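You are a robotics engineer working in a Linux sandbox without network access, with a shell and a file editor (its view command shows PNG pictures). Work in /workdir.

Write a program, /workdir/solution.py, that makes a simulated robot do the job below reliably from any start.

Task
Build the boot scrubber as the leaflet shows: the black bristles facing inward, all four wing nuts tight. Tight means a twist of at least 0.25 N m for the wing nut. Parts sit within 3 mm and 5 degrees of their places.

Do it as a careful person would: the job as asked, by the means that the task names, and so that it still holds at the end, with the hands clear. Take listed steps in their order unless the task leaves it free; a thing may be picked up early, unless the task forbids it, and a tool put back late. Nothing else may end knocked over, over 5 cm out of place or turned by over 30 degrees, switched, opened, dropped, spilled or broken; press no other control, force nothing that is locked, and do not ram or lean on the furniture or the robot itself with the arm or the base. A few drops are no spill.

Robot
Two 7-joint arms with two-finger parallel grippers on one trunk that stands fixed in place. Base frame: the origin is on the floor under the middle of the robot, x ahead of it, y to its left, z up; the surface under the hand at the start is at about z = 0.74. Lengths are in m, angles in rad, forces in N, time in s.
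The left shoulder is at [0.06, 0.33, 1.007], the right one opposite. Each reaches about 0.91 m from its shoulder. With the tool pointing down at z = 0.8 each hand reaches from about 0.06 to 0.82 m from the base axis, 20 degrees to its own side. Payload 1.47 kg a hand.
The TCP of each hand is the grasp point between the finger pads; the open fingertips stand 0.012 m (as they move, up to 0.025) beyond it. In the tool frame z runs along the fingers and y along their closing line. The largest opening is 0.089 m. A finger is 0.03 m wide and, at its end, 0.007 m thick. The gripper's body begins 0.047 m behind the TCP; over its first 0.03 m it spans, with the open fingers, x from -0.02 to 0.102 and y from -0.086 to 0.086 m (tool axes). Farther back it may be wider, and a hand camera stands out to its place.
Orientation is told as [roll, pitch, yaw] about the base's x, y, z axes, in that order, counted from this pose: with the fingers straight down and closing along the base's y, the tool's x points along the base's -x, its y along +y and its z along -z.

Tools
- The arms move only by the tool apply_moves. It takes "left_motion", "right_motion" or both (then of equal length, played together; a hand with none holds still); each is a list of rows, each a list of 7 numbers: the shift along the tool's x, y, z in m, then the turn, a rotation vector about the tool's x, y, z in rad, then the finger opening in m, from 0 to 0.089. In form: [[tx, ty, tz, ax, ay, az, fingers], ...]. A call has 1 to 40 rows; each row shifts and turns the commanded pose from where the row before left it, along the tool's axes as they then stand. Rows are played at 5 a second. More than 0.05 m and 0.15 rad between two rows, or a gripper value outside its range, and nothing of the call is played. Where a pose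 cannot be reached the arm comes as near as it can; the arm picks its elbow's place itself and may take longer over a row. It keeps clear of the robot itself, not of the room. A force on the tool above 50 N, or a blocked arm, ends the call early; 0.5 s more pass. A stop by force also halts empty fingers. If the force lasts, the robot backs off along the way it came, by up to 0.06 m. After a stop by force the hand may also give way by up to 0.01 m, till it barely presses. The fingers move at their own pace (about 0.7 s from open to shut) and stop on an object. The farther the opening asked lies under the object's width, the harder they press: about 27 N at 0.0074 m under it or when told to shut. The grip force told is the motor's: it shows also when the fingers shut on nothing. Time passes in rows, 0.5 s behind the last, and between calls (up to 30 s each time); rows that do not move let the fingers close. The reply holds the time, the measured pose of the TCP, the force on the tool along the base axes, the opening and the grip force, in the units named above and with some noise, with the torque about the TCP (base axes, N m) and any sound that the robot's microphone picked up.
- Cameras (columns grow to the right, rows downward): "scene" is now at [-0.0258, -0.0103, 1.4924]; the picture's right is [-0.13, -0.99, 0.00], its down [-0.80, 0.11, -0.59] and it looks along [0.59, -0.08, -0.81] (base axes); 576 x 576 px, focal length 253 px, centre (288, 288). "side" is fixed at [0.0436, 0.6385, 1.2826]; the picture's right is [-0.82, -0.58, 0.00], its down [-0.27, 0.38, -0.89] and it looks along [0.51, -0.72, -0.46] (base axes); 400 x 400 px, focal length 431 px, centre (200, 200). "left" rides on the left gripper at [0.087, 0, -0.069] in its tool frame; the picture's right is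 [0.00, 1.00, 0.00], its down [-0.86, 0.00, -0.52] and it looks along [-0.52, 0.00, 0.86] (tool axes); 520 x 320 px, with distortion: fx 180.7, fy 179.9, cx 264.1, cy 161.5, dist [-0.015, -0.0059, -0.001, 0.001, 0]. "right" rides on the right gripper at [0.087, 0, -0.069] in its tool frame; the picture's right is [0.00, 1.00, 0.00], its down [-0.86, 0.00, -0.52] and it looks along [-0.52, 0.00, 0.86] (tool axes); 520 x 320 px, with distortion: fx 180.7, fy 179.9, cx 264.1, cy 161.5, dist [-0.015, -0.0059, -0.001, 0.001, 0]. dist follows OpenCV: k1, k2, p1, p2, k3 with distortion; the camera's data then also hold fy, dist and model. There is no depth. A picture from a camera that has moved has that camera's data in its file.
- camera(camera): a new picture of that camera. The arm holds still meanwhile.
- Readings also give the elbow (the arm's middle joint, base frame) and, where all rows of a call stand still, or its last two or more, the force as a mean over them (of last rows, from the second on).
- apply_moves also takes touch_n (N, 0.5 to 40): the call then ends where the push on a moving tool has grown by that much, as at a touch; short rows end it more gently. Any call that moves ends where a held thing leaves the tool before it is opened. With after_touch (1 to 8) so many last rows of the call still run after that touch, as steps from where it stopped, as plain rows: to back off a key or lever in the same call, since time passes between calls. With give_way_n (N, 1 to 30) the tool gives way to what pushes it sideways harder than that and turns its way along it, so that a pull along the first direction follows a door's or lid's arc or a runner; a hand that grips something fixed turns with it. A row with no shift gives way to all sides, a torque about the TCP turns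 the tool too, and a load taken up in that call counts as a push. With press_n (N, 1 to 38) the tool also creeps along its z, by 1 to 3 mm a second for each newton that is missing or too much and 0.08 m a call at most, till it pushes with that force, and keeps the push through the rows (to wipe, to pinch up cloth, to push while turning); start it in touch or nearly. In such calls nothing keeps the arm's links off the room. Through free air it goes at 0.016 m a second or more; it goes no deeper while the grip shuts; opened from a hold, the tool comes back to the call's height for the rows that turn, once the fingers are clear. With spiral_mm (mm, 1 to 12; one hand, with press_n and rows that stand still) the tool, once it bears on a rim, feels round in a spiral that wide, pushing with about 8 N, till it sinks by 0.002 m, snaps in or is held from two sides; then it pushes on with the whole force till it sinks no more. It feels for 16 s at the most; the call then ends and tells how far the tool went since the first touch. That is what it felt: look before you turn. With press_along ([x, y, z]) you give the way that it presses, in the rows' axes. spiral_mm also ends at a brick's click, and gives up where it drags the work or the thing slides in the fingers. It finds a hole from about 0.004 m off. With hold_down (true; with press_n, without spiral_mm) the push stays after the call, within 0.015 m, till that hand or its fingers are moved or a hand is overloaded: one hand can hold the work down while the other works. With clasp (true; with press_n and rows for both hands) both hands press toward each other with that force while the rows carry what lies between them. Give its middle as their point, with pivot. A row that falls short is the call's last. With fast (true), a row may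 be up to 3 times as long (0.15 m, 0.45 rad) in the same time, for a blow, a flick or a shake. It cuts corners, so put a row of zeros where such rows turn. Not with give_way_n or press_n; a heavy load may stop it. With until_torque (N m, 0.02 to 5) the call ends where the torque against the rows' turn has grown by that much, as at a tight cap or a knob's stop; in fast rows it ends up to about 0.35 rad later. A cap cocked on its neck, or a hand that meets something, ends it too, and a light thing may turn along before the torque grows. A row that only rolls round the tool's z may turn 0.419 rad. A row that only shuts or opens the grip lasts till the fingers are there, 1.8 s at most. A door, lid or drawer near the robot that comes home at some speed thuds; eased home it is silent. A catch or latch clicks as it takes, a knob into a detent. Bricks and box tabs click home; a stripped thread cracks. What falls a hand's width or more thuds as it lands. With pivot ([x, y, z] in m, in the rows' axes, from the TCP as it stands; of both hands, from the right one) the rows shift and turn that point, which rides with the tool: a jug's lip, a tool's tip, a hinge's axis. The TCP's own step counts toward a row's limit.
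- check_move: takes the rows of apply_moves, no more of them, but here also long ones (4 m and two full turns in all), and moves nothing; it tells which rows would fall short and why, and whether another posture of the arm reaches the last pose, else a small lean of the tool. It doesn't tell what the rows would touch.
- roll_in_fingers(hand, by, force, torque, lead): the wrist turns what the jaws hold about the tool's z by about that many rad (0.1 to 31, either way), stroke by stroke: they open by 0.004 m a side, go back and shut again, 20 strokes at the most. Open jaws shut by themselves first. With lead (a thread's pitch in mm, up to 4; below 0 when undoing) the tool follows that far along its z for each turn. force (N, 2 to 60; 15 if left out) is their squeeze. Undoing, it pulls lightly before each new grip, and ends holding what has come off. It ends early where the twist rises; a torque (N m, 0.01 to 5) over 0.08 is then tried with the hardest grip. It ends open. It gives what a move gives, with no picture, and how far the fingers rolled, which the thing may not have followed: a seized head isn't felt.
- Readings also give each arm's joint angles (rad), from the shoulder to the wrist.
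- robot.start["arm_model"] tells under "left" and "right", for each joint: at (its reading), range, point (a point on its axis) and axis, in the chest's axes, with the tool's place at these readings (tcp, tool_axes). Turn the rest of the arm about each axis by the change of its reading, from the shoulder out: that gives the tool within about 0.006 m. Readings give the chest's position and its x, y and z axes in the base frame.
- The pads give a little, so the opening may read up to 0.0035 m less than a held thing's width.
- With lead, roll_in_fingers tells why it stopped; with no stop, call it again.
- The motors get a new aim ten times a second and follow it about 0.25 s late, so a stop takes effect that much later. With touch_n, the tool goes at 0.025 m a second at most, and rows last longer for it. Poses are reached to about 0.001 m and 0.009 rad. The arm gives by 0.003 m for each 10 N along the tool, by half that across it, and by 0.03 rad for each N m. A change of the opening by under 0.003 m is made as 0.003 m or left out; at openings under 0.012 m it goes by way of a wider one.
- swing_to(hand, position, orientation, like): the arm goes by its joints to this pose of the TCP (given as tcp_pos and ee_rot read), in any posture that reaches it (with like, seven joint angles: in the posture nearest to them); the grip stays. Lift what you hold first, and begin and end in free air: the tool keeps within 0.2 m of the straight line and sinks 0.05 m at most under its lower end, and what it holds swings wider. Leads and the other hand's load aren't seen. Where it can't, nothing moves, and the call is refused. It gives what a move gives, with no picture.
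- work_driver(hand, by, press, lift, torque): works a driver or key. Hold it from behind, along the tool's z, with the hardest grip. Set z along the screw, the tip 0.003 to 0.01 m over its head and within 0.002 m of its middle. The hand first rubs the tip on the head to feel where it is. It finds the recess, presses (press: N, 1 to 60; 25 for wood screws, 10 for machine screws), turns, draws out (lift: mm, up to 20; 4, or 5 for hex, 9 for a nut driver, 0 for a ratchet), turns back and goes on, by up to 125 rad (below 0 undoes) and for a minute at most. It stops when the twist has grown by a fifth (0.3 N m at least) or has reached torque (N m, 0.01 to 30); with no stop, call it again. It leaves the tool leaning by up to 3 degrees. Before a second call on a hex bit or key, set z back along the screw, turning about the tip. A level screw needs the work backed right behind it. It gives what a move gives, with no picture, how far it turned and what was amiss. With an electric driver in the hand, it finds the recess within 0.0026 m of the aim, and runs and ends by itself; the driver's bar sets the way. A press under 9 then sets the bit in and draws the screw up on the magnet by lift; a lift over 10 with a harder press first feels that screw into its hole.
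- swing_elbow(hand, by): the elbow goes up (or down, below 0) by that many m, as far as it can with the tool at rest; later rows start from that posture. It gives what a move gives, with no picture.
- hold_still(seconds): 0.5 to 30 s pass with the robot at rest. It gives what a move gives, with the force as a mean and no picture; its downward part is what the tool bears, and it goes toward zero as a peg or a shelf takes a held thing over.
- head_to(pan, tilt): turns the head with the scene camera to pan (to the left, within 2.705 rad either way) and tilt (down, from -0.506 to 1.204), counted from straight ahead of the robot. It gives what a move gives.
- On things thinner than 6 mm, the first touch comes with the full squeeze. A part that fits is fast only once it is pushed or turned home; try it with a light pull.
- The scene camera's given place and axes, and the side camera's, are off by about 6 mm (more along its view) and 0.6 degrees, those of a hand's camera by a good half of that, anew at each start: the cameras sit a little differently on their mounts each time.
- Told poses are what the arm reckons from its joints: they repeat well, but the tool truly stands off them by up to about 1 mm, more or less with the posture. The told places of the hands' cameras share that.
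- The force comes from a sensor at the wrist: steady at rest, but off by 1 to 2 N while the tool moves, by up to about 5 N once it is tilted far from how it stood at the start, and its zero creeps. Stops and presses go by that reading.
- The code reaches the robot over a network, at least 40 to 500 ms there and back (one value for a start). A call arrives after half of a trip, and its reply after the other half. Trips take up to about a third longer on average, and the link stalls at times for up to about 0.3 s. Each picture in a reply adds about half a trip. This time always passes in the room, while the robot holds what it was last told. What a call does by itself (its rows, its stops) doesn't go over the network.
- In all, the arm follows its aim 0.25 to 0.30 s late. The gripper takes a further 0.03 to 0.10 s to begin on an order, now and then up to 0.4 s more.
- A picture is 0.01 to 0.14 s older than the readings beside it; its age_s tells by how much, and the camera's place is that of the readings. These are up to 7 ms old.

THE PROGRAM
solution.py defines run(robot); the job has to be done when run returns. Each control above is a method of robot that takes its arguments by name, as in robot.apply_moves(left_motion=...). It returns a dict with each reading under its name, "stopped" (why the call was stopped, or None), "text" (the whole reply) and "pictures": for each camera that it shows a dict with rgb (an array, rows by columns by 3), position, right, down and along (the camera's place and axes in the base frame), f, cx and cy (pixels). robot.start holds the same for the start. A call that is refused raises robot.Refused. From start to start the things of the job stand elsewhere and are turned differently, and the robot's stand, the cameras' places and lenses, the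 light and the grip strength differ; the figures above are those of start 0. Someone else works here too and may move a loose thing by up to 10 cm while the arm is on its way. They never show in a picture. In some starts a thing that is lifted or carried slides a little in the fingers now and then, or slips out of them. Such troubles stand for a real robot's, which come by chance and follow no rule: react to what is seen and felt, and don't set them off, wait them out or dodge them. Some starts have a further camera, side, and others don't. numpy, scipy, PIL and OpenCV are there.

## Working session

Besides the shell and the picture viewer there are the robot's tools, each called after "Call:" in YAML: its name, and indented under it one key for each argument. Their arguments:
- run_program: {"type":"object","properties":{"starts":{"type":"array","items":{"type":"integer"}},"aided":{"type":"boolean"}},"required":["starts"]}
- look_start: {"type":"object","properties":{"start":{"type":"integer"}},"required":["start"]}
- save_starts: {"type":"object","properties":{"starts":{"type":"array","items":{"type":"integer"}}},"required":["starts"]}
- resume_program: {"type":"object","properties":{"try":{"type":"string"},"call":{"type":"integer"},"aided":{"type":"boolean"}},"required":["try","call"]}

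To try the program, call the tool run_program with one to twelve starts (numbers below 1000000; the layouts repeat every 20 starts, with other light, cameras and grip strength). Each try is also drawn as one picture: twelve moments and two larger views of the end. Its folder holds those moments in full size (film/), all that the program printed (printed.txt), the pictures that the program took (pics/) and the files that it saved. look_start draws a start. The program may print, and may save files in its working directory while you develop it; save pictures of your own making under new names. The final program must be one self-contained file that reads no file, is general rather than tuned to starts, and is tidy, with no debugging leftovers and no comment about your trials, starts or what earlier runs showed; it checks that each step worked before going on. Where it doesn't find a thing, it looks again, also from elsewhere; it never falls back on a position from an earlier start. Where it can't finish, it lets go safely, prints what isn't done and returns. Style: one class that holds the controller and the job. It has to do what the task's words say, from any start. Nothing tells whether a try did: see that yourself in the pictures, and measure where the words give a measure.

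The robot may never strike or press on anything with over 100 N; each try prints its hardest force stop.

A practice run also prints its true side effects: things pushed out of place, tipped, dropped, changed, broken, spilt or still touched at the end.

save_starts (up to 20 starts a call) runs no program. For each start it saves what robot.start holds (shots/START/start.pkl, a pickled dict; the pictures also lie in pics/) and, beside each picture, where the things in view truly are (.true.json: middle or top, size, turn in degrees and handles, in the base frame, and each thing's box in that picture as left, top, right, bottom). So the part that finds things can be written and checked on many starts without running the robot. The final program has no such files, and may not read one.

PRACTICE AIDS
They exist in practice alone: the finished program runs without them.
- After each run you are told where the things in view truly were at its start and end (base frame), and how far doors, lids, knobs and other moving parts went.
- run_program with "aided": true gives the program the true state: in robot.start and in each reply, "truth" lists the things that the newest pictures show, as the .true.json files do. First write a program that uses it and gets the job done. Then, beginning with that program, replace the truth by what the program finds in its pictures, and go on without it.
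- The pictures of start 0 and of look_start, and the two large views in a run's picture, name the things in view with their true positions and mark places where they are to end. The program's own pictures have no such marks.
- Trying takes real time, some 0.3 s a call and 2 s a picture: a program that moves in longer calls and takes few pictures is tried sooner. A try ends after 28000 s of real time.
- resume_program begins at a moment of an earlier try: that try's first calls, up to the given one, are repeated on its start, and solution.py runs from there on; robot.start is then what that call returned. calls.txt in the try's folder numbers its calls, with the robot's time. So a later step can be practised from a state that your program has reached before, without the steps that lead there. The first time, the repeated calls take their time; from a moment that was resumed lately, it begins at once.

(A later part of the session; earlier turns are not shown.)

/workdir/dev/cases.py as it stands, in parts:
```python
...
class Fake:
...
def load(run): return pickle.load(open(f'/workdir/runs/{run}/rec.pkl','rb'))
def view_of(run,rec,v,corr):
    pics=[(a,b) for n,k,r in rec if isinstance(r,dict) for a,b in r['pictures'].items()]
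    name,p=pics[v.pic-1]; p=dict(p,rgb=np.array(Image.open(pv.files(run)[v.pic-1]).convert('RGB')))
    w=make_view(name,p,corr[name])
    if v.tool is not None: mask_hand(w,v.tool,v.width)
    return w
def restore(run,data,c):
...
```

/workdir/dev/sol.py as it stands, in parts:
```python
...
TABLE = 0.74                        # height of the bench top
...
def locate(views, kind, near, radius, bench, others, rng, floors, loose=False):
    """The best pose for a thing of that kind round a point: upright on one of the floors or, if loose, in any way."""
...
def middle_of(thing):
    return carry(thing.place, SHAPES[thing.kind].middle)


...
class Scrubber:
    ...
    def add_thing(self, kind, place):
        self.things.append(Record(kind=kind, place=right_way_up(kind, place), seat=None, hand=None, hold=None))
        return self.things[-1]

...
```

```bash
cd /workdir/dev; cat devtail.py; cat lr.sh; cat cases.py; cat t_bar5.py; cat x4.py; ls; ls ../tries 2>/dev/null | tail; ls ..
```

```text
# ======== development logging
import pickle as _pk, time as _tm, traceback as _tb
np.set_printoptions(precision=4, suppress=True, linewidth=200)
_LOG = open('log.txt', 'w', buffering=1); _REC = []; _S = Record(depth=0, n=0, pics=0, truth={}, t=0)
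def _say(*a): print(f'{_S.n:4d} p{_S.pics:3d} {_S.t:6.0f}', ' ' * _S.depth, *a, file=_LOG)
def _short(x):
    if isinstance(x, np.ndarray) and x.shape == (4, 4): return f'<{x[0,3]:.4f} {x[1,3]:.4f} {x[2,3]:.4f} y{np.degrees(np.arctan2(x[1,0],x[0,0])):.1f} t{np.degrees(tilt(x)):.1f}>'
    if isinstance(x, Record):
        if hasattr(x, 'grasp'): g = x.grasp; return f'plan({x.hand} c{x.cost:.1f} seat{getattr(x,"seat","-")} ax{g.axis} w{g.width:.3f} op{g.opening:.3f} gc{g.cost:.1f} {_short(g.tool)} tw{arm_terms(x.hand,g.tool).twist:.1f} -> {_short(x.poses[-1])} tw{arm_terms(x.hand,x.poses[-1]).twist:.1f})'
        if hasattr(x, 'kind'): return x.kind + _short(x.place)
        if hasattr(x, 'rgb'): return 'view'
    if isinstance(x, (list, tuple)): return '[' + ' '.join(_short(i) for i in x[:6]) + ']'
    if isinstance(x, dict): return ''
    if isinstance(x, float): return f'{x:.4f}'
    return str(x)
class _Proxy:
    def __init__(self, robot): self._r = robot; self.start = robot.start; self.Refused = robot.Refused
    def __getattr__(self, name):
        f = getattr(self._r, name)
        def g(**k):
            _S.n += 1
            try: r = f(**k)
            except self.Refused as e: _say('REFUSED', name, e); _REC.append((name, k, str(e))); raise
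            _S.t = r.get('t', _S.t); c = {a: b for a, b in r.items() if a != 'pictures'}
            c['pictures'] = {a: {**b, 'rgb': None} for a, b in (r.get('pictures') or {}).items()}; c['text'] = c.get('text', '')[:400]
            _S.pics += len(c['pictures']); _REC.append((name, k, c))
            if r.get('stopped'): _say('STOP', r['stopped'][:150], {a: b for a, b in k.items() if 'motion' not in a})
            if name == 'check_move' and 'short' in r['text']: _say('CHECK', r['text'][:200].replace('\n', ' '))
            for line in r.get('text', '').split('\n'):
                if 'sound' in line.lower() or 'heard' in line.lower(): _say('SOUND', line[:150])
            if r.get('truth'): _S.truth = r['truth']
            return r
        return g
_CASED = ('measure_hold', 'track_frame', 'track', 'recognise', 'measure_frame', 'mount', 'tighten', 'insert', 'plan_detour'); _CASES = []
def _lean(x):
    if isinstance(x, Record):
        if hasattr(x, 'rgb'): return Record(pic=x.pic, name=x.name, tool=x.screens[0][1] if x.screens else None, width=x.width)
        return Record(**{q: _lean(w) for q, w in vars(x).items()})
    if isinstance(x, (list, tuple)): return [_lean(i) for i in x]
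    if isinstance(x, dict): return {q: _lean(w) for q, w in x.items()}
    return x.copy() if isinstance(x, np.ndarray) else x
_look = Scrubber.look
def _l(self, camera):
    v = _look(self, camera); v.pic = _S.pics; v.width = self.width(camera) if camera in SIDE else 0; return v
Scrubber.look = _l
def _wrap(name):
    f = getattr(Scrubber, name)
    def g(self, *a, **k):
        if name in _HEAD: _say('>', name, *map(_short, a))
        _S.depth += 1; t0 = _tm.process_time()
        if name in _CASED: case = dict(name=name, n=_S.n, args=_lean(a), things=_lean(self.things), corr=_lean(self.corrections), read={q: w for q, w in self.readings.items() if q not in ('pictures', 'text', 'truth', 'arm_model')}, bench=self.bench, truth=_S.truth); _CASES.append(case)
        try: r = f(self, *a, **k)
        finally: _S.depth -= 1
        extra = ''
        if name in _CASED: case.update(result=_lean(r), after=_lean(a))
        for x in a:
            if isinstance(x, Record) and hasattr(x, 'kind'):
                extra += ' ' + _short(x) + (' hold' + _short(FLIP @ x.hold) if getattr(x, 'hold', None) is not None else '')
                c = [o for o in _S.truth if o['name'] == x.kind]
                if c and name in ('inspect', 'track', 'measure_hold'):
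                    o = min(c, key=lambda o: np.linalg.norm(middle_of(x) - o['centre'])); extra += f' ERR{((middle_of(x) - o["centre"]) * 1e3).round(1)} tt{o["tilt"]}'
        if name in ('survey', 'spot'): extra = ' '.join(_short(t) for t in self.things) if name == 'survey' else _short(self.things[-1:])
        if name in ('track_frame', 'measure_frame'): extra = _short(self.frame) + (str(self.corrections[a[0]]) if name == 'measure_frame' else '')
        _say(name, '=', _short(r), extra, f'cpu{_tm.process_time() - t0:.1f}')
        return r
    setattr(Scrubber, name, g)
_HEAD = ('mount', 'pick', 'insert', 'relay', 'tighten', 'pass_on')
for _n in ('survey', 'measure_frame', 'recognise', 'inspect', 'track', 'measure_hold', 'track_frame', 'plan_mounting', 'plan_detour', 'fasten', 'carry_to', 'seat_of', 'spot', 'lower', 'twist_felt', 'set_down') + _HEAD:
    if hasattr(Scrubber, _n): _wrap(_n)
_fit = fit_edges
def fit_edges(*a, **k):
    r = _fit(*a, **k); _S.sup = getattr(_S, 'sup', []) + [round(float(r[1]), 2)]; return r
_say0 = _say
def _say(*a):
    sup = getattr(_S, 'sup', []); _S.sup = []; _say0(*a, *(['sup', sup[:8], len(sup)] if sup else []))
_play = Scrubber.play
def _p(self, hand, rows, **o):
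    r = _play(self, hand, rows, **o)
    if o: _say('  play', len(rows), o, 'z%.4f' % self.tool(hand)[2, 3], 'w%.4f' % self.width(hand), 'F', self.readings[hand + '_force'], 'T', self.readings[hand + '_wrist_torque'], 'tw%.2f' % arm_terms(hand, self.tool(hand)).twist)
    return r
Scrubber.play = _p
def run(robot):
    job = Scrubber(_Proxy(robot))
    try: _TEST(job) if '_TEST' in globals() else job.work()
    except Exception: _say(_tb.format_exc()); print(_tb.format_exc()[-600:])
    _say('END', [(t.kind, t.seat) for t in job.things if t.seat is not None])
    if not globals().get('_REPLAY'): _pk.dump(({**robot.start, 'pictures': None}, _REC, _CASES), open('rec.pkl', 'wb'))
# lr.sh RUN FROM TO [width]: brief log
awk -v a=$2 -v b=$3 '$1>=a && $1<=b' /workdir/runs/$1/log.txt | grep -v "STOP\|plan_mounting = plan\|plan_detour = plan\|> insert\| play \|carry_to = True\|pick = True\|recognise = <\|track = True\|spot =\|frame = True\|survey\|TRUTH\|CURVE\|seat_of = None\|twist_felt" | sed 's/ cpu[0-9.]*//; s/sole brush/SO/g; s/side brush/SI/g; s/wing nut/N/g; s/mud bar/B/g; s/0\.\([0-9]\{3\}\)[0-9]/.\1/g; s/\.[0-9]\([ >]\)/\1/g; s/  */ /g; s/ sup .*//; s/> pick [A-Z]*<[^>]*>/PICK/; s/measure_hold/mh/; s/ = True//' | cut -c1-${4:-170}
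import pickle,sys,copy,numpy as np
sys.path.insert(0,'/workdir/dev')
import sol
from sol import *
from PIL import Image
import pv
np.set_printoptions(precision=4,suppress=True,linewidth=200)
class Fake:
    Refused=type('R',(Exception,),{})
    def __init__(s,st): s.start=st
    def check_move(s,**k): return {'text':''}
def load(run): return pickle.load(open(f'/workdir/runs/{run}/rec.pkl','rb'))
def view_of(run,rec,v,corr):
    pics=[(a,b) for n,k,r in rec if isinstance(r,dict) for a,b in r['pictures'].items()]
    name,p=pics[v.pic-1]; p=dict(p,rgb=np.array(Image.open(pv.files(run)[v.pic-1]).convert('RGB')))
    w=make_view(name,p,corr[name])
    if v.tool is not None: mask_hand(w,v.tool,v.width)
    return w
def restore(run,data,c):
    st,rec,_=data; job=Scrubber(Fake(st)); job.readings=dict(c['read']); job.things=copy.deepcopy(c['things']); job.bench=c['bench']; job.corrections=c['corr']
    job.frame=next(t for t in job.things if t.kind=='frame'); job.frame_sure=True
    def fix(x):
        if isinstance(x,Record) and hasattr(x,'pic'): return view_of(run,rec,x,c['corr'])
        if isinstance(x,Record) and hasattr(x,'kind'): return next((t for t in job.things if t.kind==x.kind and np.allclose(t.place,x.place)),x)
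        if isinstance(x,list): return [fix(i) for i in x]
        return x
    return job,fix(c['args'])
def sh(x): return 'None' if x is None else f'<{x[0,3]:.4f} {x[1,3]:.4f} {x[2,3]:.4f} y{np.degrees(np.arctan2(x[1,0],x[0,0])):.0f} t{np.degrees(tilt(x)):.0f}>'
from cases import *
import glob,os
runs=[os.path.basename(r) for r in sorted(glob.glob('/workdir/runs/014_start*'))]
out=[]
for run in runs:
    data=load(run)
    for c in data[2]:
        if c['name']=='recognise' and c['args'][1].kind=='mud bar':
            o=[o for o in c['truth'] if o['name']=='mud bar']
            if o: job,a=restore(run,data,c); out.append((run,c['n'],job,a,o[0]))
print(len(out))
for b in ((70,3,0),):
    SHAPES['mud bar']=shape([block((-b[0],b[0]),(-b[1],b[1]),(b[2],45-b[2]),METAL)],0.008,rolls=(0,90)); E=[]
    for run,n,job,a,o in out:
        p=job.recognise(*a)
        e=np.r_[(carry(p,SHAPES['mud bar'].middle)-o['centre'])*1e3,np.degrees(tilt(p))-min(o['tilt'],180-o['tilt']),o['tilt']] if p is not None else np.full(5,99); E.append(e)
    E=np.array(E); flat_=abs(E[:,4]-90)<10
    print(b); print(' up z',E[~flat_,2].round(1),'xy',np.hypot(*E[~flat_,:2].T).round(1)); print(' flat z',E[flat_,2].round(1),'xy',np.hypot(*E[flat_,:2].T).round(1),'t',E[flat_,3].round(0))


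def _topple(job, kind, rng):
    thing = job.find(kind, None)
    part = PARTS[kind]; keep = part.landings; part.landings = (0,)
    plan = job.cheapest(thing, job.landings(thing)); part.landings = keep
    if not plan: _say('RESULT no topple plan'); return None
    thing.hand = hand = plan.hand
    if not job.pick(thing, plan): _say('RESULT no topple pick'); return thing
    spots = job.free_spots(thing)
    for k in range(600):
        spot = spots[rng.integers(min(len(spots), 4 + k // 20))][1]
        goal = upright_tool(hand, spot + UP * (0.07 if kind == 'mud bar' else 0.095), rng.uniform(0.5, 5.5))
        goal = goal @ pose(axes=spin((rng.choice([-1, 1]) * (0.8 if kind == 'mud bar' else 1.3), 0, 0)))
        if strain(hand, goal) < 5 and crowding(goal, 0.085, job.cloud(thing)) < 2 and job.can_follow(hand, [goal]): break
    else: _say('RESULT no topple pose'); job.put_back(thing); return thing
    job.carry_to(hand, thing, goal); job.fingers(hand, 0.089); job.glide(hand, job.tool(hand) @ pose((0, 0, -0.07)), 0.089)
    thing.hold = None; thing.place = shifted(thing.place, UP * (TABLE - thing.place[2, 3]))
    return thing
def _TEST(job):
    job.survey(); rng = np.random.default_rng(int(job.robot.start['left_joint angles'][0] * 1e4) % 1000 + 1000)
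    find = job.find
    for kind in list(PARTS)[:3]:
        _say('TOPPLE', kind); job.find = find; dropped = [_topple(job, kind, rng)]
        job.find = lambda kind, latest: find(kind, dropped.pop() if dropped else latest)
        while job.free_seats(kind): job.mount(kind)
    for hand in SIDE: job.park(hand)
__pycache__
build.py
cal.pkl
cal0.py
cal0_left.npy
cal0_right.npy
cal1.npy
cal1.py
cal1l.npy
cam.py
cases.py
col.pkl
col3.pkl
crop.py
data.py
devtail.py
lf.py
lg.sh
lr.sh
mk.sh
mlib.py
mlib2.py
mont.py
ov1.py
ov2.py
ov3.py
pv.py
rc.py
sol.py
src
src_v1
src_v2
survey.py
t_bar.py
t_bar2.py
t_bar3.py
t_bar4.py
t_bar5.py
t_cal.py
t_col.py
t_col2.py
t_col3.py
t_dim.py
t_em.py
t_fing.py
t_glob.py
t_glob2.py
t_loc.py
t_mask.py
t_ov.py
t_p.py
t_plan.py
t_reach.py
t_rec.py
t_rel.py
t_scene.py
t_x.py
t_z.py
tl.py
tt.py
v1.py
v2.py
v3.py
v4.py
v5.py
x1.py
x2.py
x3.py
x4.py
xlib.py
dev
pics
runs
shots
solution.py
start0
view
```

```bash
cd /workdir; ls runs | grep 015; grep -n "survey =" runs/015_start41/log.txt runs/015_start46/log.txt | cut -c1-1400; grep -n "> mount" runs/015_start41/log.txt runs/015_start46/log.txt | cut -c1-100; ls shots | tr '\n' ' '
```

```text
015_start41
015_start44
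015_start46
015_start49
015_start50
015_start51
015_start53
015_start54
015_start55
015_start56
015_start58
015_start59
runs/015_start41/log.txt:10:  30 p 12     80  survey = None frame<0.5187 -0.0449 0.7401 y78.5 t0.1> leaflet<0.7073 -0.1460 0.7400 y-86.7 t0.0> sole brush<0.6180 0.1701 0.7400 y25.3 t0.0> sole brush<0.5916 -0.2468 0.7400 y-1.8 t0.0> side brush<0.4717 0.3080 0.7400 y19.0 t0.0> side brush<0.5285 -0.3394 0.7400 y179.2 t0.0> peg board<0.3504 -0.3585 0.7400 y-89.5 t0.0> rest<0.3225 0.1878 0.7400 y-90.2 t0.0> mud bar<0.3225 0.1878 0.7440 y-90.2 t0.0> wing nut<0.3127 -0.0244 0.7400 y-51.4 t0.0> wing nut<0.3199 -0.1591 0.7400 y73.8 t0.0> wing nut<0.3851 -0.5208 0.7400 y154.9 t0.0> wing nut<0.2809 -0.6010 0.7400 y21.8 t0.0> cpu3.9
runs/015_start46/log.txt:10:  30 p 12     87  survey = None frame<0.5740 0.0304 0.7400 y0.1 t0.1> leaflet<0.7884 0.1192 0.7400 y-80.6 t0.0> sole brush<0.6148 0.2377 0.7400 y-15.5 t0.0> sole brush<0.5984 -0.1975 0.7400 y4.1 t0.0> side brush<0.6749 -0.3372 0.7400 y-112.8 t0.0> side brush<0.6440 0.3425 0.7400 y-11.4 t0.0> peg board<0.4390 -0.2664 0.7400 y-79.3 t0.0> rest<0.4493 0.3150 0.7400 y-91.6 t0.0> mud bar<0.4493 0.3150 0.7440 y-91.6 t0.0> wing nut<0.5444 -0.2683 0.7400 y50.6 t0.0> wing nut<0.3961 -0.0931 0.7400 y-59.0 t0.0> wing nut<0.4204 -0.3686 0.7400 y-173.5 t0.0> wing nut<0.9755 0.4528 0.7400 y88.6 t0.0> cpu4.0
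runs/015_start41/log.txt:11:  30 p 12     80  > mount sole brush
runs/015_start41/log.txt:40:  54 p 20    125  > mount sole brush
runs/015_start41/log.txt:67:  79 p 28    176  > mount mud bar
runs/015_start41/log.txt:95: 105 p 36    234  > mount side brush
runs/015_start41/log.txt:138: 141 p 45    317  > mount side brush
runs/015_start41/log.txt:169: 169 p 53    383  > mount wing nut
runs/015_start41/log.txt:237: 281 p 63    576  > mount wing nut
runs/015_start41/log.txt:299: 392 p 73    752  > mount wing nut
runs/015_start41/log.txt:363: 499 p 83    931  > mount wing nut
runs/015_start46/log.txt:11:  30 p 12     87  > mount sole brush
runs/015_start46/log.txt:39:  54 p 20    135  > mount sole brush
runs/015_start46/log.txt:66:  79 p 28    190  > mount mud bar
runs/015_start46/log.txt:94: 106 p 36    250  > mount side brush
runs/015_start46/log.txt:122: 134 p 44    322  > mount side brush
runs/015_start46/log.txt:160: 181 p 56    426  > mount wing nut
runs/015_start46/log.txt:229: 291 p 66    639  > mount wing nut
runs/015_start46/log.txt:296: 407 p 76    854  > mount wing nut
runs/015_start46/log.txt:380: 537 p 90   1114  > mount wing nut
0 1 10 11 12 13 14 15 16 17 18 19 2 3 4 5 6 7 8 9 
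```

```bash
cd /workdir; sh dev/lr.sh 015_start41 499 2000 | grep -v CHECK | head -70; echo; sh dev/lr.sh 015_start46 537 2000 | grep -v CHECK | head -40; python - <<'E'
import json,glob
for s in range(20):
    t=json.load(open(glob.glob(f'/workdir/shots/{s}/pics/*scene.true.json')[0]))
    t=t if isinstance(t,list) else t.get('things',t)
    print(s,[tuple(round(v,2) for v in o['centre'][:2]) for o in t if o['name'].startswith('wing nut')],[(o['name'],tuple(round(v,2) for v in o['centre'][:2])) for o in t if 'board' in o['name'] or 'frame' in o['name']])
E
```

```text
 499 p 83 931 inspect N<.609 -.129 .833 y176 t0> ERR[ 1 -0 0.8] tt0
 499 p 83 931 seat_of = 0 N<.609 -.129 .833 y176 t0>
 499 p 83 931 fasten N<.609 -.129 .833 y176 t0>
 499 p 83 931 mount = None 
 499 p 83 931 > mount N
 503 p 85 942 recognise = None N<.280 -.601 .740 y21 t0>
 507 p 87 948 recognise = None N<.280 -.601 .740 y21 t0>
 507 p 87 948 inspect = False N<.280 -.601 .740 y21 t0> ERR[-240 -162. -0.5] tt0
 514 p 90 969 recognise = None N<.666 -.077 .742 y-97 t20>
 518 p 92 976 recognise = None N<.666 -.077 .742 y-97 t20>
 518 p 92 976 inspect = False N<.666 -.077 .742 y-97 t20> ERR[ 62 50 -90.4] tt0
 522 p 94 985 recognise = None N<.660 -.072 .743 y92 t27>
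 526 p 96 995 recognise = None N<.660 -.072 .743 y92 t27>
 526 p 96 995 inspect = False N<.660 -.072 .743 y92 t27> ERR[ 56 53 -90.2] tt0
 531 p 98 1012 plan_mounting = None N<.458 -.152 .743 y110 t6>
 531 p 98 1012 plan_mounting = None N<.461 -.155 .740 y-68 t9>
 536 p100 1027 recognise = None N<.458 -.152 .743 y110 t6>
 540 p102 1033 recognise = None N<.458 -.152 .743 y110 t6>
 540 p102 1033 inspect = False N<.458 -.152 .743 y110 t6> ERR[ 57 -66 -89.2] tt0
 540 p102 1033 plan_mounting = None N<.461 -.155 .740 y-68 t9>
 544 p104 1042 recognise = None N<.461 -.155 .740 y-68 t9>
 548 p106 1046 recognise = None N<.461 -.155 .740 y-68 t9>
 548 p106 1046 inspect = False N<.461 -.155 .740 y-68 t9> ERR[ 59 -68 -92.2] tt0
 553 p108 1061 plan_mounting = None N<.769 .062 .768 y13 t160>
 553 p108 1061 plan_mounting = None N<.843 .065 .766 y42 t147>
 557 p110 1076 recognise = None N<.769 .062 .768 y13 t160>
 561 p112 1086 recognise = None N<.769 .062 .768 y13 t160>
 561 p112 1086 inspect = False N<.769 .062 .768 y13 t160> ERR[164 190 -84.8] tt0
 561 p112 1086 plan_mounting = None N<.843 .065 .766 y42 t147>
 565 p114 1096 recognise = None N<.843 .065 .766 y42 t147>
 569 p116 1107 recognise = None N<.843 .065 .766 y42 t147>
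 569 p116 1107 inspect = False N<.843 .065 .766 y42 t147> ERR[240. 197 -85.5] tt0
 577 p120 1126 plan_mounting = None N<.519 -.008 .762 y-81 t121>
 577 p120 1126 plan_mounting = None N<.496 -.082 .746 y-105 t34>
 582 p122 1145 recognise = None N<.519 -.008 .762 y-81 t121>
 586 p124 1150 recognise = None N<.519 -.008 .762 y-81 t121>
 586 p124 1150 inspect = False N<.519 -.008 .762 y-81 t121> ERR[ 82 -53 -85.9] tt0
 586 p124 1150 plan_mounting = None N<.496 -.082 .746 y-105 t34>
 590 p126 1164 recognise = None N<.496 -.082 .746 y-105 t34>
 598 p130 1180 inspect N<.404 -.086 .833 y-121 t1> ERR[ 2 -0 0.8] tt0
 599 p130 1180 PICK plan(right c0 seat2 ax0 w0.041 op0.055 gc0 <.404 -.086 .861 y-31 t178> tw4 -> <.636 -.001 .868 y-41 t179> tw4.4)
 606 p132 1195 mh = False N<.404 -.086 .833 y-122 t1> hold<-.000 .000 -.028 y90 t0> ERR[ 2 -0 0.8] tt0
 609 p132 1199 pick = False N<.404 -.086 .833 y-122 t1>
 613 p134 1205 inspect N<.404 -.086 .833 y-121 t0> ERR[ 2 -0 0.8] tt0
 615 p134 1205 PICK plan(right c0 seat2 ax0 w0.041 op0.055 gc0 <.404 -.086 .861 y148 t179> tw1 -> <.636 -.001 .867 y138 t179> tw1.2)
 622 p136 1217 mh = False N<.403 -.086 .833 y-121 t0> hold<.000 .000 -.027 y-90 t0> ERR[ 1 -0 1. ] tt0
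 624 p136 1219 pick = False N<.403 -.086 .833 y-121 t0>
 628 p138 1224 inspect N<.404 -.086 .833 y-122 t0> ERR[ 2. -0 1. ] tt0
 633 p138 1224 PICK plan(right c1 seat2 ax0 w0.041 op0.055 gc0 <.404 -.086 .864 y-32 t179> tw4 -> <.636 -.002 .870 y-41 t179> tw4.4)
 640 p140 1236 mh = False N<.404 -.086 .833 y-120 t0> hold<-.000 -.000 -.030 y90 t0> ERR[ 2 -0 1. ] tt0
 642 p140 1238 pick = False N<.404 -.086 .833 y-120 t0>
 646 p142 1245 inspect N<.404 -.087 .833 y-121 t0> ERR[ 2. -1. 1.1] tt0
 649 p142 1245 PICK plan(right c1 seat2 ax0 w0.041 op0.055 gc0 <.404 -.086 .864 y148 t179> tw1 -> <.636 -.001 .870 y138 t179> tw1.2)
 656 p144 1256 mh = False N<.403 -.086 .833 y-122 t0> hold<.000 -.000 -.030 y-90 t0> ERR[ 1 -0 1.3] tt0
 659 p144 1260 pick = False N<.403 -.086 .833 y-122 t0>
 663 p146 1265 inspect N<.404 -.087 .833 y-122 t0> ERR[ 2 -1. 0.6] tt0
 665 p146 1265 PICK plan(right c1 seat2 ax0 w0.041 op0.055 gc0 <.401 -.085 .863 y-32 t168> tw4 -> <.634 -.000 .869 y-41 t168> tw4.5)
 673 p148 1279 mh = False N<.403 -.086 .833 y-121 t0> hold<.002 -.000 -.029 y90 t11> ERR[ 1 -0 0.7] tt0
 675 p148 1282 pick = False N<.403 -.086 .833 y-121 t0>
 679 p150 1287 inspect N<.404 -.086 .833 y-121 t0> ERR[ 2 -0 0.9] tt0
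 682 p150 1287 PICK plan(right c1 seat2 ax0 w0.041 op0.055 gc0 <.401 -.085 .863 y148 t168> tw1 -> <.634 .000 .869 y138 t168> tw1.3)
 689 p152 1300 mh = False N<.403 -.086 .833 y-121 t0> hold<-.002 -.000 -.029 y-90 t11> ERR[ 1 -0 0.9] tt0
 691 p152 1303 pick = False N<.403 -.086 .833 y-121 t0>
 695 p154 1309 inspect N<.403 -.087 .832 y-121 t0> ERR[ 1 -1 0.4] tt0
 697 p154 1309 PICK plan(right c1 seat2 ax0 w0.041 op0.055 gc0 <.406 -.088 .862 y-31 t168> tw4 -> <.638 -.004 .869 y-41 t168> tw4.3)
 704 p156 1320 mh = False N<.404 -.087 .833 y-121 t0> hold<-.003 .000 -.029 y90 t11> ERR[ 2 -0 0.6] tt0
 707 p156 1324 pick = False N<.404 -.087 .833 y-121 t0>
 711 p158 1331 inspect N<.404 -.087 .833 y-121 t0> ERR[2. 0 0.6] tt0
 713 p158 1331 PICK plan(right c1 seat2 ax0 w0.041 op0.055 gc0 <.406 -.088 .863 y149 t168> tw1 -> <.638 -.003 .869 y138 t168> tw1.2)
 721 p160 1344 mh = False N<.403 -.087 .833 y-121 t0> hold<.003 .000 -.029 y-90 t11> ERR[ 1 -0 0.7] tt0

 537 p 90 1114 inspect N<.638 -.074 .831 y-178 t0> ERR[-0 0 -1.2] tt0
 537 p 90 1114 seat_of = 2 N<.638 -.074 .831 y-178 t0>
 537 p 90 1114 fasten N<.638 -.074 .831 y-178 t0>
 537 p 90 1114 mount = None 
 537 p 90 1114 > mount N
 537 p 90 1114 plan_mounting = None N<.975 .452 .740 y88 t0>
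 542 p 92 1134 inspect N<.955 .474 .742 y126 t0> ERR[446 339 -90.3] tt0
 542 p 92 1134 plan_mounting = None N<.955 .474 .742 y126 t0>
 542 p 92 1134 plan_detour = None N<.955 .474 .742 y126 t0>
 543 p 92 1140 END [('SO', 1), ('SO', 0), ('SI', 0), ('SI', 1), ('B', 0), ('N', 0), ('N', 1), ('N', 2)]
0 [(0.66, -0.01), (0.35, -0.34), (0.34, -0.23), (0.41, -0.5)] [('scrubber frame', (0.48, -0.05)), ('peg board', (0.4, -0.3))]
1 [(0.31, -0.02), (0.32, -0.16), (0.38, -0.52), (0.52, -0.44)] [('scrubber frame', (0.52, -0.06)), ('peg board', (0.35, -0.35))]
2 [(0.52, -0.24), (0.32, 0.19), (0.3, -0.26), (0.39, -0.13)] [('scrubber frame', (0.48, 0.08)), ('peg board', (0.36, -0.21))]
3 [(0.27, -0.01), (0.3, -0.23), (0.26, -0.17), (0.37, -0.35)] [('scrubber frame', (0.45, 0.03)), ('peg board', (0.3, -0.26))]
4 [(0.33, -0.3), (0.29, 0.02), (0.25, -0.2), (0.35, -0.39)] [('scrubber frame', (0.44, 0.02)), ('peg board', (0.3, -0.28))]
5 [(0.41, -0.44), (0.45, -0.34), (0.26, -0.1), (0.38, -0.36)] [('scrubber frame', (0.43, 0.05)), ('peg board', (0.3, -0.26))]
6 [(0.39, -0.09), (0.42, -0.37), (0.54, -0.27), (0.57, -0.47)] [('scrubber frame', (0.56, 0.03)), ('peg board', (0.44, -0.26))]
7 [(0.58, -0.42), (0.4, -0.2), (0.53, -0.3), (0.44, -0.15)] [('scrubber frame', (0.59, 0.03)), ('peg board', (0.45, -0.26))]
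8 [(0.33, -0.45), (0.51, -0.26), (0.26, -0.47), (0.29, -0.2)] [('scrubber frame', (0.42, 0.01)), ('peg board', (0.29, -0.28))]
9 [(0.38, -0.36), (0.32, -0.01), (0.44, -0.41), (0.49, -0.39)] [('scrubber frame', (0.49, 0.03)), ('peg board', (0.35, -0.26))]
10 [(0.25, 0.02), (0.35, -0.18), (0.26, -0.18), (0.52, -0.28)] [('scrubber frame', (0.39, 0.13)), ('peg board', (0.3, -0.2))]
11 [(0.44, 0.04), (0.53, -0.12), (0.4, -0.13), (0.41, -0.02)] [('scrubber frame', (0.64, 0.09)), ('peg board', (0.45, -0.2))]
12 [(0.35, -0.49), (0.38, -0.53), (0.51, -0.28), (0.31, -0.38)] [('scrubber frame', (0.48, -0.04)), ('peg board', (0.29, -0.33))]
13 [(0.37, -0.23), (0.53, -0.31), (0.48, -0.26), (0.41, -0.39)] [('scrubber frame', (0.41, 0.08)), ('peg board', (0.36, -0.2))]
14 [(0.28, -0.52), (0.24, -0.22), (0.25, -0.39), (0.3, -0.3)] [('scrubber frame', (0.41, -0.08)), ('peg board', (0.3, -0.35))]
15 [(0.39, 0.13), (0.48, -0.38), (0.46, -0.22), (0.34, -0.23)] [('scrubber frame', (0.55, 0.07)), ('peg board', (0.41, -0.2))]
16 [(0.57, -0.34), (0.5, -0.44), (0.36, -0.34), (0.33, -0.43)] [('scrubber frame', (0.5, 0.03)), ('peg board', (0.36, -0.27))]
17 [(0.51, -0.3), (0.34, -0.11), (0.7, -0.18), (0.33, -0.27)] [('scrubber frame', (0.51, 0.08)), ('peg board', (0.4, -0.2))]
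18 [(0.4, -0.08), (0.51, -0.41), (0.64, -0.38), (0.45, -0.41)] [('scrubber frame', (0.54, 0.04)), ('peg board', (0.45, -0.26))]
19 [(0.36, -0.05), (0.6, -0.36), (0.3, -0.02), (0.28, -0.41)] [('scrubber frame', (0.51, -0.01)), ('peg board', (0.35, -0.3))]
```

```bash
cd /workdir; cat dev/pv.py; ls runs/015_start41/pics | head -30 | tr '\n' ' '; python dev/pv.py 015_start41 12 88
```

```text
import sys, os, cv2, numpy as np
def files(run): return [f'/workdir/runs/{run}/pics/'+f for f in sorted(os.listdir(f'/workdir/runs/{run}/pics'), key=lambda f:int(f.split('_')[0])) if f.endswith('png') and not f.startswith('000')]
if __name__=='__main__':
    ims=[]
    for a in sys.argv[1:]:
        if '_start' in a: fs=files(a); run=a; continue
        im=cv2.imread(fs[int(a)-1]); im=cv2.resize(im,(780,480) if im.shape[1]==520 else (480,480),interpolation=cv2.INTER_CUBIC); cv2.putText(im,run+' p'+a,(3,14),0,.5,(0,255,255),1); ims.append(im)
    M=np.zeros((-(-len(ims)//2)*480,1560 if len(ims)>1 else 780,3),np.uint8)
    for k,i in enumerate(ims): M[k//2*480:k//2*480+480,k%2*780:k%2*780+i.shape[1]]=i
    cv2.imwrite('/workdir/view/a0.png',M)
000_left.json 000_left.png 000_right.json 000_right.png 000_scene.json 000_scene.png 000_side.json 000_side.png 005_scene.json 005_scene.png 008_left.json 008_left.png 010_left.json 010_left.png 013_left.json 013_left.png 015_left.json 015_left.png 018_left.json 018_left.png 024_right.json 024_right.png 026_right.json 026_right.png 029_right.json 029_right.png 031_right.json 031_right.png 034_right.json 034_right.png 
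```

View /workdir/view/a0.png

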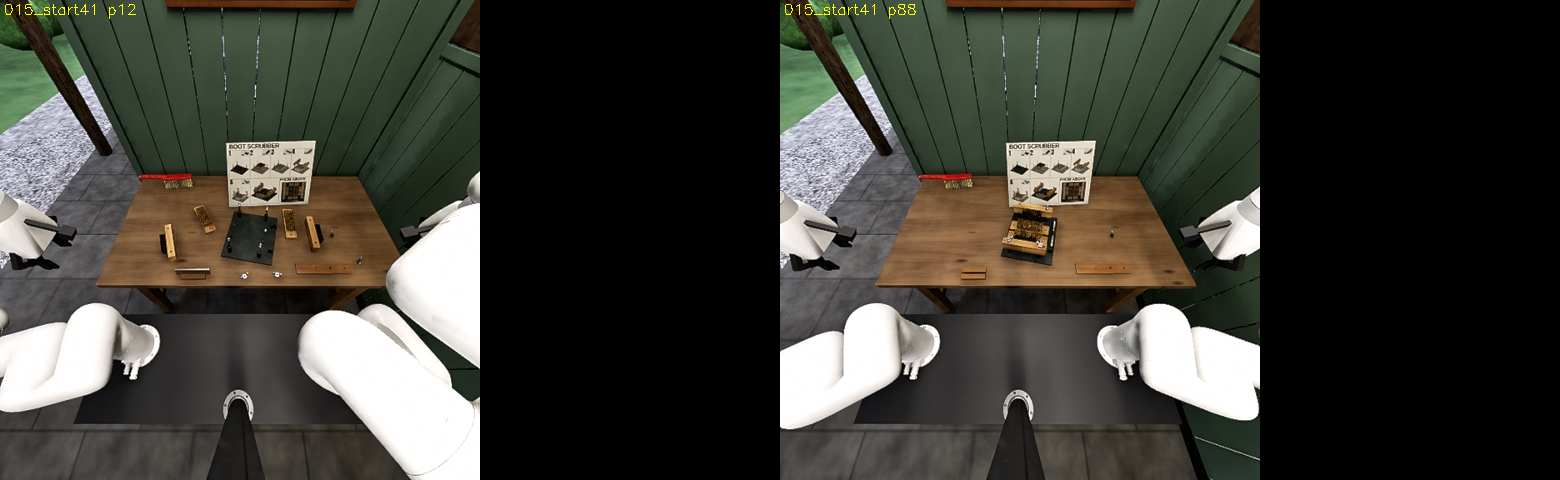

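```bash
cd /workdir; ls runs | tr '\n' ' '; cat > dev/t_sc.py <<'E'
from cases import *
import glob,os,sys
runs=[os.path.basename(r) for p in ('012','013','014','015') for r in sorted(glob.glob(f'/workdir/runs/{p}_start*'))]
def reach(p): return min(np.hypot(p[0]-0.06,p[1]-0.33*s) for s in (1,-1))
out=[]
for run in runs:
    try: data=load(run)
    except Exception as e: continue
    st,rec,cs=data
    c=next((c for c in cs if c['name'] not in('measure_frame',)),None)
    if c is None: continue
    job,_=restore(run,data,c)
    pics=[(a,b,r) for n,k,r in rec if isinstance(r,dict) for a,b in r['pictures'].items()]
    k=[i for i,p in enumerate(pics) if p[0]=='scene'][1]
    tr=[o for o in pics[k][2].get('truth',[]) if o['name'].startswith('wing nut')]
    if not tr: print(run,'no truth'); continue
    view=view_of(run,rec,Record(pic=k+1,tool=None),c['corr'])
    job.things=[t for t in job.things if t.kind!='wing nut']
    out.append((run,job,view,tr,pics[k][2]))
pickle.dump([(r,j.things,j.bench,v,t,{q:w for q,w in rd.items() if q not in('pictures',)}) for r,j,v,t,rd in out],open('/tmp/sc.pkl','wb'))
print(len(out))
E
cd dev; python t_sc.py
```

```text
002_start1 003_start0 004_start0 005_start0 006_start10 006_start11 006_start15 006_start4 006_start6 006_start9 007_start20 007_start21 007_start22 007_start23 007_start25 007_start27 007_start28 007_start32 007_start33 007_start34 007_start36 007_start37 008_start2 008_start4 009_start1 009_start12 009_start13 009_start14 009_start16 009_start2 009_start3 009_start4 009_start5 009_start8 010_start0 010_start2 010_start3 010_start5 011_start0 011_start17 011_start2 011_start3 011_start5 011_start7 011_start8 012_start0 012_start12 012_start17 012_start2 012_start3 012_start5 012_start7 012_start8 013_start10 013_start11 013_start15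 013_start4 013_start6 013_start9 014_start40 014_start43 014_start45 014_start48 015_start41 015_start44 015_start46 015_start49 015_start50 015_start51 015_start53 015_start54 015_start55 015_start56 015_start58 015_start59 30
```

```bash
cd /workdir/dev; cat > t_sc2.py <<'E'
from cases import *
import sys
D=pickle.load(open('/tmp/sc.pkl','rb'))
def reach(p): return min(np.hypot(p[0]-0.06,p[1]-0.33*s) for s in (1,-1))
for run,things,bench,view,tr,rd in D[int(sys.argv[1])::2]:
    job=Scrubber(Fake(rd)); job.things=list(things); job.bench=bench; s=''; found=set()
    for k in range(8):
        f=locate([view],'wing nut',np.array([0.55,0,TABLE+0.02]),0.9,bench,job.things,job.rng,[TABLE])
        if not f: break
        t=job.add_thing('wing nut',f.place); p=middle_of(t); d=[np.linalg.norm(p[:2]-o['centre'][:2]) for o in tr]
        if min(d)<0.02: s+=f' T{f.quality:.1f}/{f.mark:.0f}' +('d' if np.argmin(d) in found else ''); found.add(np.argmin(d))
        else: s+=f' F{f.quality:.1f}/{f.mark:.0f}({p[0]:.2f},{p[1]:.2f})'
        if len(found)==len(tr): break
    print(run,s,'MISSED',[tuple(np.round(o['centre'][:2],2)) for i,o in enumerate(tr) if i not in found],flush=True)
E
(python t_sc2.py 0 > /tmp/a0 & python t_sc2.py 1 > /tmp/a1; wait); cat /tmp/a0 /tmp/a1 | sed 's/np.float64//g'
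```

```text
012_start0  T2.1/2447 T1.8/2050 T1.8/1676 T1.8/1649 MISSED []
012_start17  T1.6/2062 T1.7/1692 T1.6/1680 T1.6/1012 MISSED []
012_start3  T2.4/1289 T1.8/2054 T1.9/2088 T1.5/1813 MISSED []
012_start7  T2.0/1805 T1.8/1707 T1.7/1634 T1.2/1334 MISSED []
013_start10  T1.5/1016 T1.0/809 T1.2/1271 T1.1/1066d F0.8/524(0.82,0.57) F0.7/383(0.92,-0.45) F0.6/373(0.83,0.61) F0.6/328(0.92,0.46) MISSED [((0.52), (-0.28))]
013_start15  T2.0/1430 T2.3/1320 T1.6/2146 T1.5/1873 MISSED []
013_start6  T2.0/2356 T2.1/2273 T2.1/1754 T1.5/1694 MISSED []
014_start40  T1.9/1085 T2.3/1395 F1.5/1725(0.36,0.01) F1.5/1763(0.36,-0.04) F1.4/1684(0.35,-0.09) F1.3/1517(0.35,-0.13) T1.4/1439 T1.4/1306 MISSED []
014_start45  T1.9/1284 T1.8/1001 T2.0/863 T1.1/605 MISSED []
015_start41  T1.3/1208 T1.1/988 T1.1/651 F0.7/484(0.28,-0.60) F0.8/354(0.97,0.26) F0.7/345(0.88,0.34) F0.6/354(0.32,-0.62) F0.8/357(0.97,0.21) MISSED [((0.52), (-0.44))]
015_start46  T1.7/1744 T1.1/1333 T1.0/1102 F0.7/420(0.97,0.43) F0.7/375(0.97,0.48) F0.7/417(1.07,-0.34) F0.7/411(1.06,-0.11) F0.6/388(1.07,-0.18) MISSED [((0.57), (-0.47))]
015_start50  T1.7/1922 T1.4/1913 T1.9/1817 T1.3/1438 MISSED []
015_start53  T2.2/1310 T2.0/1457 T1.6/1669 T1.6/1367 MISSED []
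015_start55  T2.0/1475 T2.2/1389 T1.6/1461 T1.4/1639 MISSED []
015_start58  T1.8/1275 T1.7/994 F1.3/958(0.46,0.26) T1.6/1435 F1.3/1351(0.47,0.32) T1.7/1264 MISSED []
012_start12  T2.0/1270 T2.1/1272 T2.0/1229 T1.7/1042 MISSED []
012_start2  T2.3/2856 T2.4/2885 T2.2/2165 T1.5/1623 MISSED []
012_start5  T2.4/2075 T2.0/1837 T2.1/1676 T1.0/1232 MISSED []
012_start8  T2.4/2016 T2.2/2035 T2.2/1808 T0.9/804 MISSED []
013_start11  T1.8/2033 T1.9/1940 T1.5/1451 T1.1/1522 MISSED []
013_start4  T1.9/1022 T1.5/1524 T1.3/1593 T1.4/1426 MISSED []
013_start9  T2.3/2098 T2.4/1730 T1.1/1524 T1.1/898 MISSED []
014_start43  T2.0/1019 T1.5/923 T1.5/781 T1.3/653 MISSED []
014_start48  T2.4/1381 T2.3/1896 T1.2/1133 F1.1/662(0.81,0.40) F0.7/454(0.83,0.33) F0.7/395(0.82,0.37) T0.4/247 MISSED []
015_start44  T1.7/874 T1.3/1424 T1.0/1365 T1.1/1081 MISSED []
015_start49  T2.2/1138 T1.4/980 T2.5/1761 F0.7/408(0.97,0.36) F0.7/399(0.97,0.19) T0.5/494 MISSED []
015_start51  T2.0/1136 T1.5/1509 T1.2/1325 T1.2/1142 MISSED []
015_start54  T2.2/1327 T2.0/1234 T2.4/1175 T2.3/1028 MISSED []
015_start56  T2.4/1768 T2.0/1706 T2.1/1769 T2.0/1457 MISSED []
015_start59  T1.9/1483 T1.7/1864 T1.6/1878 T1.7/1390 MISSED []
```

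```bash
cd /workdir; sh dev/lr.sh 015_start58 30 330 | grep -v CHECK | cut -c1-200 | head -150
```

```text
 30 p 12 83 > mount SO
 34 p 14 95 inspect SO<.591 -.162 .740 y-2 t0> ERR[0 0. 0.2] tt0
 35 p 14 95 PICK plan(right c0 seat0 ax1 w0.044 op0.068 gc0 <.591 -.162 .784 y-2 t180> tw3 -> <.556 .009 .796 y-0 t179> tw3.7)
 43 p 16 108 mh SO<.591 -.163 .759 y-2 t0> hold<.000 .000 -.044 y-180 t0> ERR[ 1 -0 -0.4] tt0
 45 p 17 113 mh SO<.556 .009 .804 y-0 t0> hold<.000 .000 -.044 y-180 t0> ERR[ 1 0. -0.8] tt1
 47 p 18 115 mh SO<.556 .009 .779 y-0 t0> hold<.000 .000 -.044 y-180 t0> ERR[ 0 -0 0.2] tt1
 49 p 18 122 lower = .000 
 49 p 18 122 insert SO<.558 .010 .752 y0 t0> hold<.000 .000 -.044 y-180 t0>
 55 p 20 131 inspect SO<.557 .010 .752 y-0 t0> ERR[0 0 0.3] tt0
 55 p 20 131 seat_of = 0 SO<.557 .010 .752 y-0 t0>
 55 p 20 131 mount = None 
 55 p 20 131 > mount SO
 60 p 22 147 inspect SO<.660 .252 .739 y-16 t0> ERR[-0 -0 -0.3] tt0
 61 p 22 147 PICK plan(left c1 seat1 ax1 w0.044 op0.068 gc0 <.660 .252 .784 y-16 t180> tw3 -> <.557 .071 .796 y-0 t179> tw3.6)
 68 p 24 157 mh SO<.663 .252 .751 y-16 t6> hold<-.002 .000 -.053 y179 t6> ERR[-0. -0 -9.2] tt0
 69 p 24 162 carry_to = False SO<.567 .089 .740 y-2 t0>
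 69 p 24 162 insert = False SO<.567 .089 .740 y-2 t0>
 73 p 26 169 inspect SO<.600 .060 .805 y-26 t152> ERR[-0 0 -0.7] tt152
 73 p 26 169 plan_mounting = None SO<.600 .060 .805 y-26 t152>
 78 p 26 169 PICK plan(left c14 seatNone ax1 w0.059 op0.071 gc2 <.567 .084 .797 y-22 t168> tw3 -> <.484 .364 .782 y1 t150> tw3.4)
 85 p 27 190 pick = False SO<.600 .060 .805 y-26 t152>
 89 p 29 196 inspect SO<.602 .057 .806 y159 t155> ERR[-0 -1 -0.8] tt154
 89 p 29 196 plan_mounting = None SO<.602 .057 .806 y159 t155>
 90 p 29 196 PICK plan(left c14 seatNone ax1 w0.059 op0.083 gc2 <.642 .048 .805 y-17 t180> tw3 -> <.537 .335 .780 y-53 t148> tw2.4)
 99 p 30 220 pick = False SO<.602 .057 .806 y159 t154>
 103 p 32 225 inspect SO<.596 .057 .805 y-13 t159> ERR[-0 0. -0.9] tt160
 103 p 32 225 plan_mounting = None SO<.596 .057 .805 y-13 t159>
 105 p 32 225 PICK plan(left c15 seatNone ax1 w0.056 op0.080 gc2 <.637 .050 .805 y-11 t180> tw3 -> <.566 .363 .781 y6 t143> tw3.4)
 115 p 33 250 pick = False SO<.597 .056 .806 y-13 t160>
 119 p 35 256 inspect SO<.594 .057 .805 y-10 t165> ERR[-0 -0 -0.4] tt166
 119 p 35 256 plan_mounting = None SO<.594 .057 .805 y-10 t165>
 122 p 35 256 PICK plan(left c15 seatNone ax1 w0.050 op0.074 gc2 <.616 .057 .816 y-8 t179> tw3 -> <.528 .403 .783 y127 t124> tw5.0)
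 129 p 37 276 mh SO<.594 .061 .824 y-9 t170> hold<.023 .000 -.010 y-179 t170> ERR[-1 -1 -1.8] tt166
 135 p 37 299 set_down = None SO<.536 .378 .782 y120 t124>
 139 p 39 307 inspect SO<.549 .387 .766 y-60 t96> ERR[ 0 -0 -0. ] tt97
 139 p 39 307 plan_mounting = None SO<.549 .387 .766 y-60 t96>
 142 p 39 307 PICK plan(left c7 seatNone ax2 w0.042 op0.066 gc1 <.518 .396 .779 y-61 t166> tw1 -> <.460 .000 .960 y-0 t135> tw3.5)
 149 p 41 325 mh SO<.551 .388 .781 y-60 t97> hold<-.018 -.021 -.024 y-179 t90> ERR[ 1. 1 -5.7] tt97
 149 p 41 325 > pass_on SO<.551 .388 .781 y-60 t97> plan(left c7 seatNone ax2 w0.042 op0.066 gc1 <.518 .396 .779 y-61 t166> tw1 -> <.460 .000 .960 y-0 t135> tw3.5)
 151 p 42 332 mh SO<.478 -.000 .929 y-8 t45> hold<-.018 -.021 -.022 y-179 t90> ERR[-1 -2. -3.2] tt45
 157 p 42 357 pass_on = plan(right c3 seat1 ax1 w0.044 op0.068 gc1 <.040 .000 .044 y0 t180> tw4 -> <.596 .071 .796 y-0 t179> tw3.8) SO<.478 -.000 .929 y-8 t45> hold<.040 
 159 p 43 360 mh SO<.548 .065 .845 y-1 t4> hold<.039 .000 -.047 y179 t0> ERR[-0 0 -1.6] tt5
 161 p 44 362 mh SO<.550 .065 .832 y-1 t3> hold<.039 -.000 -.046 y179 t0> ERR[ 0 0 -1.1] tt4
 166 p 44 385 lower = .018 
 168 p 45 386 mh SO<.551 .063 .777 y-1 t3> hold<.039 -.000 -.046 y179 t0> ERR[ 0 0 -0.9] tt4
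 172 p 45 398 lower = .018 
 174 p 46 399 mh SO<.552 .064 .777 y-1 t2> hold<.038 .000 -.045 y179 t0> ERR[ 0 -0 -0.8] tt3
 178 p 46 410 lower = .018 
 180 p 47 412 mh SO<.552 .064 .777 y-0 t2> hold<.038 -.000 -.045 y179 t0> ERR[ 1. -0. -0.3] tt3
 184 p 47 423 lower = .019 
 186 p 48 424 mh SO<.552 .064 .777 y-0 t2> hold<.038 -.000 -.045 y-180 t0> ERR[ 0 -0 -0.4] tt3
 190 p 48 436 lower = .019 
 192 p 49 437 mh SO<.552 .064 .778 y-0 t2> hold<.038 .000 -.045 y-179 t0> ERR[ 0 -0 -0.9] tt3
 196 p 49 449 lower = .019 
 197 p 49 450 insert = False SO<.552 .064 .778 y-0 t2> hold<.038 .000 -.045 y-179 t0>
 203 p 49 468 set_down = None SO<.578 -.023 .793 y-0 t2>
 207 p 51 474 inspect SO<.577 -.016 .784 y5 t63> ERR[ 0 0 -2.9] tt58
 207 p 51 474 plan_mounting = None SO<.577 -.016 .784 y5 t63>
 210 p 51 474 PICK plan(right c13 seatNone ax2 w0.042 op0.054 gc3 <.538 -.034 .809 y-178 t163> tw0 -> <.460 .000 .960 y-0 t135> tw3.5)
 215 p 52 490 pick = False SO<.578 -.016 .784 y5 t63>
 219 p 54 496 inspect SO<.577 -.015 .785 y5 t64> ERR[ 0 1 -2.8] tt58
 219 p 54 496 plan_mounting = None SO<.577 -.015 .785 y5 t64>
 220 p 54 496 PICK plan(right c11 seatNone ax2 w0.059 op0.083 gc2 <.620 -.029 .809 y1 t168> tw3 -> <.460 .000 .960 y180 t135> tw0.4)
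 229 p 55 524 pick = False SO<.577 -.017 .785 y5 t61>
 233 p 57 526 inspect SO<.577 -.014 .788 y4 t63> ERR[ 0 -0 0.6] tt63
 233 p 57 526 plan_mounting = None SO<.577 -.014 .788 y4 t63>
 239 p 57 530 PICK plan(right c10 seatNone ax2 w0.059 op0.083 gc2 <.619 -.028 .812 y0 t168> tw3 -> <.460 .000 .960 y180 t135> tw0.4)
 250 p 58 552 pick = False SO<.577 -.015 .786 y5 t60>
 254 p 60 554 inspect SO<.575 -.013 .787 y4 t64> ERR[ 0 0 -0.5] tt64
 254 p 60 554 plan_mounting = None SO<.575 -.013 .787 y4 t64>
 260 p 60 559 PICK plan(right c10 seatNone ax2 w0.059 op0.083 gc2 <.617 -.028 .811 y0 t168> tw3 -> <.460 .000 .960 y180 t135> tw0.4)
 271 p 61 579 pick = False SO<.574 -.016 .786 y5 t60>
 275 p 63 582 inspect SO<.571 -.015 .784 y5 t58> ERR[-0 0 -0.9] tt58
 275 p 63 582 plan_mounting = None SO<.571 -.015 .784 y5 t58>
 277 p 63 582 PICK plan(right c12 seatNone ax2 w0.042 op0.066 gc2 <.587 -.026 .816 y6 t156> tw3 -> <.719 -.412 .780 y2 t115> tw3.3)
 282 p 64 594 pick = False SO<.572 -.015 .785 y5 t59>
 286 p 66 600 inspect SO<.572 -.015 .784 y5 t58> ERR[ 0 0 -0.3] tt58
 286 p 66 600 plan_mounting = None SO<.572 -.015 .784 y5 t58>
 290 p 66 608 PICK plan(left c20 seatNone ax2 w0.042 op0.066 gc2 <.592 -.026 .818 y0 t158> tw3 -> <.534 .355 .798 y-89 t148> tw1.5)
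 295 p 67 620 pick = False SO<.571 -.016 .784 y5 t58>
 299 p 69 626 inspect SO<.571 -.015 .783 y5 t58> ERR[-0 0 -1.1] tt58
 299 p 69 626 plan_mounting = None SO<.571 -.015 .783 y5 t58>
 302 p 69 633 PICK plan(right c11 seatNone ax2 w0.042 op0.066 gc1 <.567 -.028 .814 y6 t156> tw3 -> <.699 -.412 .780 y2 t115> tw3.3)
 307 p 70 646 pick = False SO<.572 -.016 .784 y5 t57>
 311 p 72 654 inspect SO<.572 -.015 .784 y5 t58> ERR[ 0 0 -0.6] tt58
 311 p 72 654 plan_mounting = None SO<.572 -.015 .784 y5 t58>
 317 p 72 662 PICK plan(right c20 seatNone ax2 w0.042 op0.054 gc2 <.572 -.029 .811 y0 t159> tw3 -> <.699 -.419 .792 y0 t148> tw3.2)
 322 p 73 676 pick = False SO<.572 -.015 .784 y5 t58>
 326 p 75 684 inspect SO<.571 -.013 .784 y5 t62> ERR[ 0 1 -2. ] tt58
 326 p 75 684 plan_mounting = None SO<.571 -.013 .784 y5 t62>
 328 p 75 684 PICK plan(right c11 seatNone ax2 w0.042 op0.066 gc2 <.591 -.025 .816 y-178 t162> tw0 -> <.460 .000 .960 y-0 t135> tw3.5)
```

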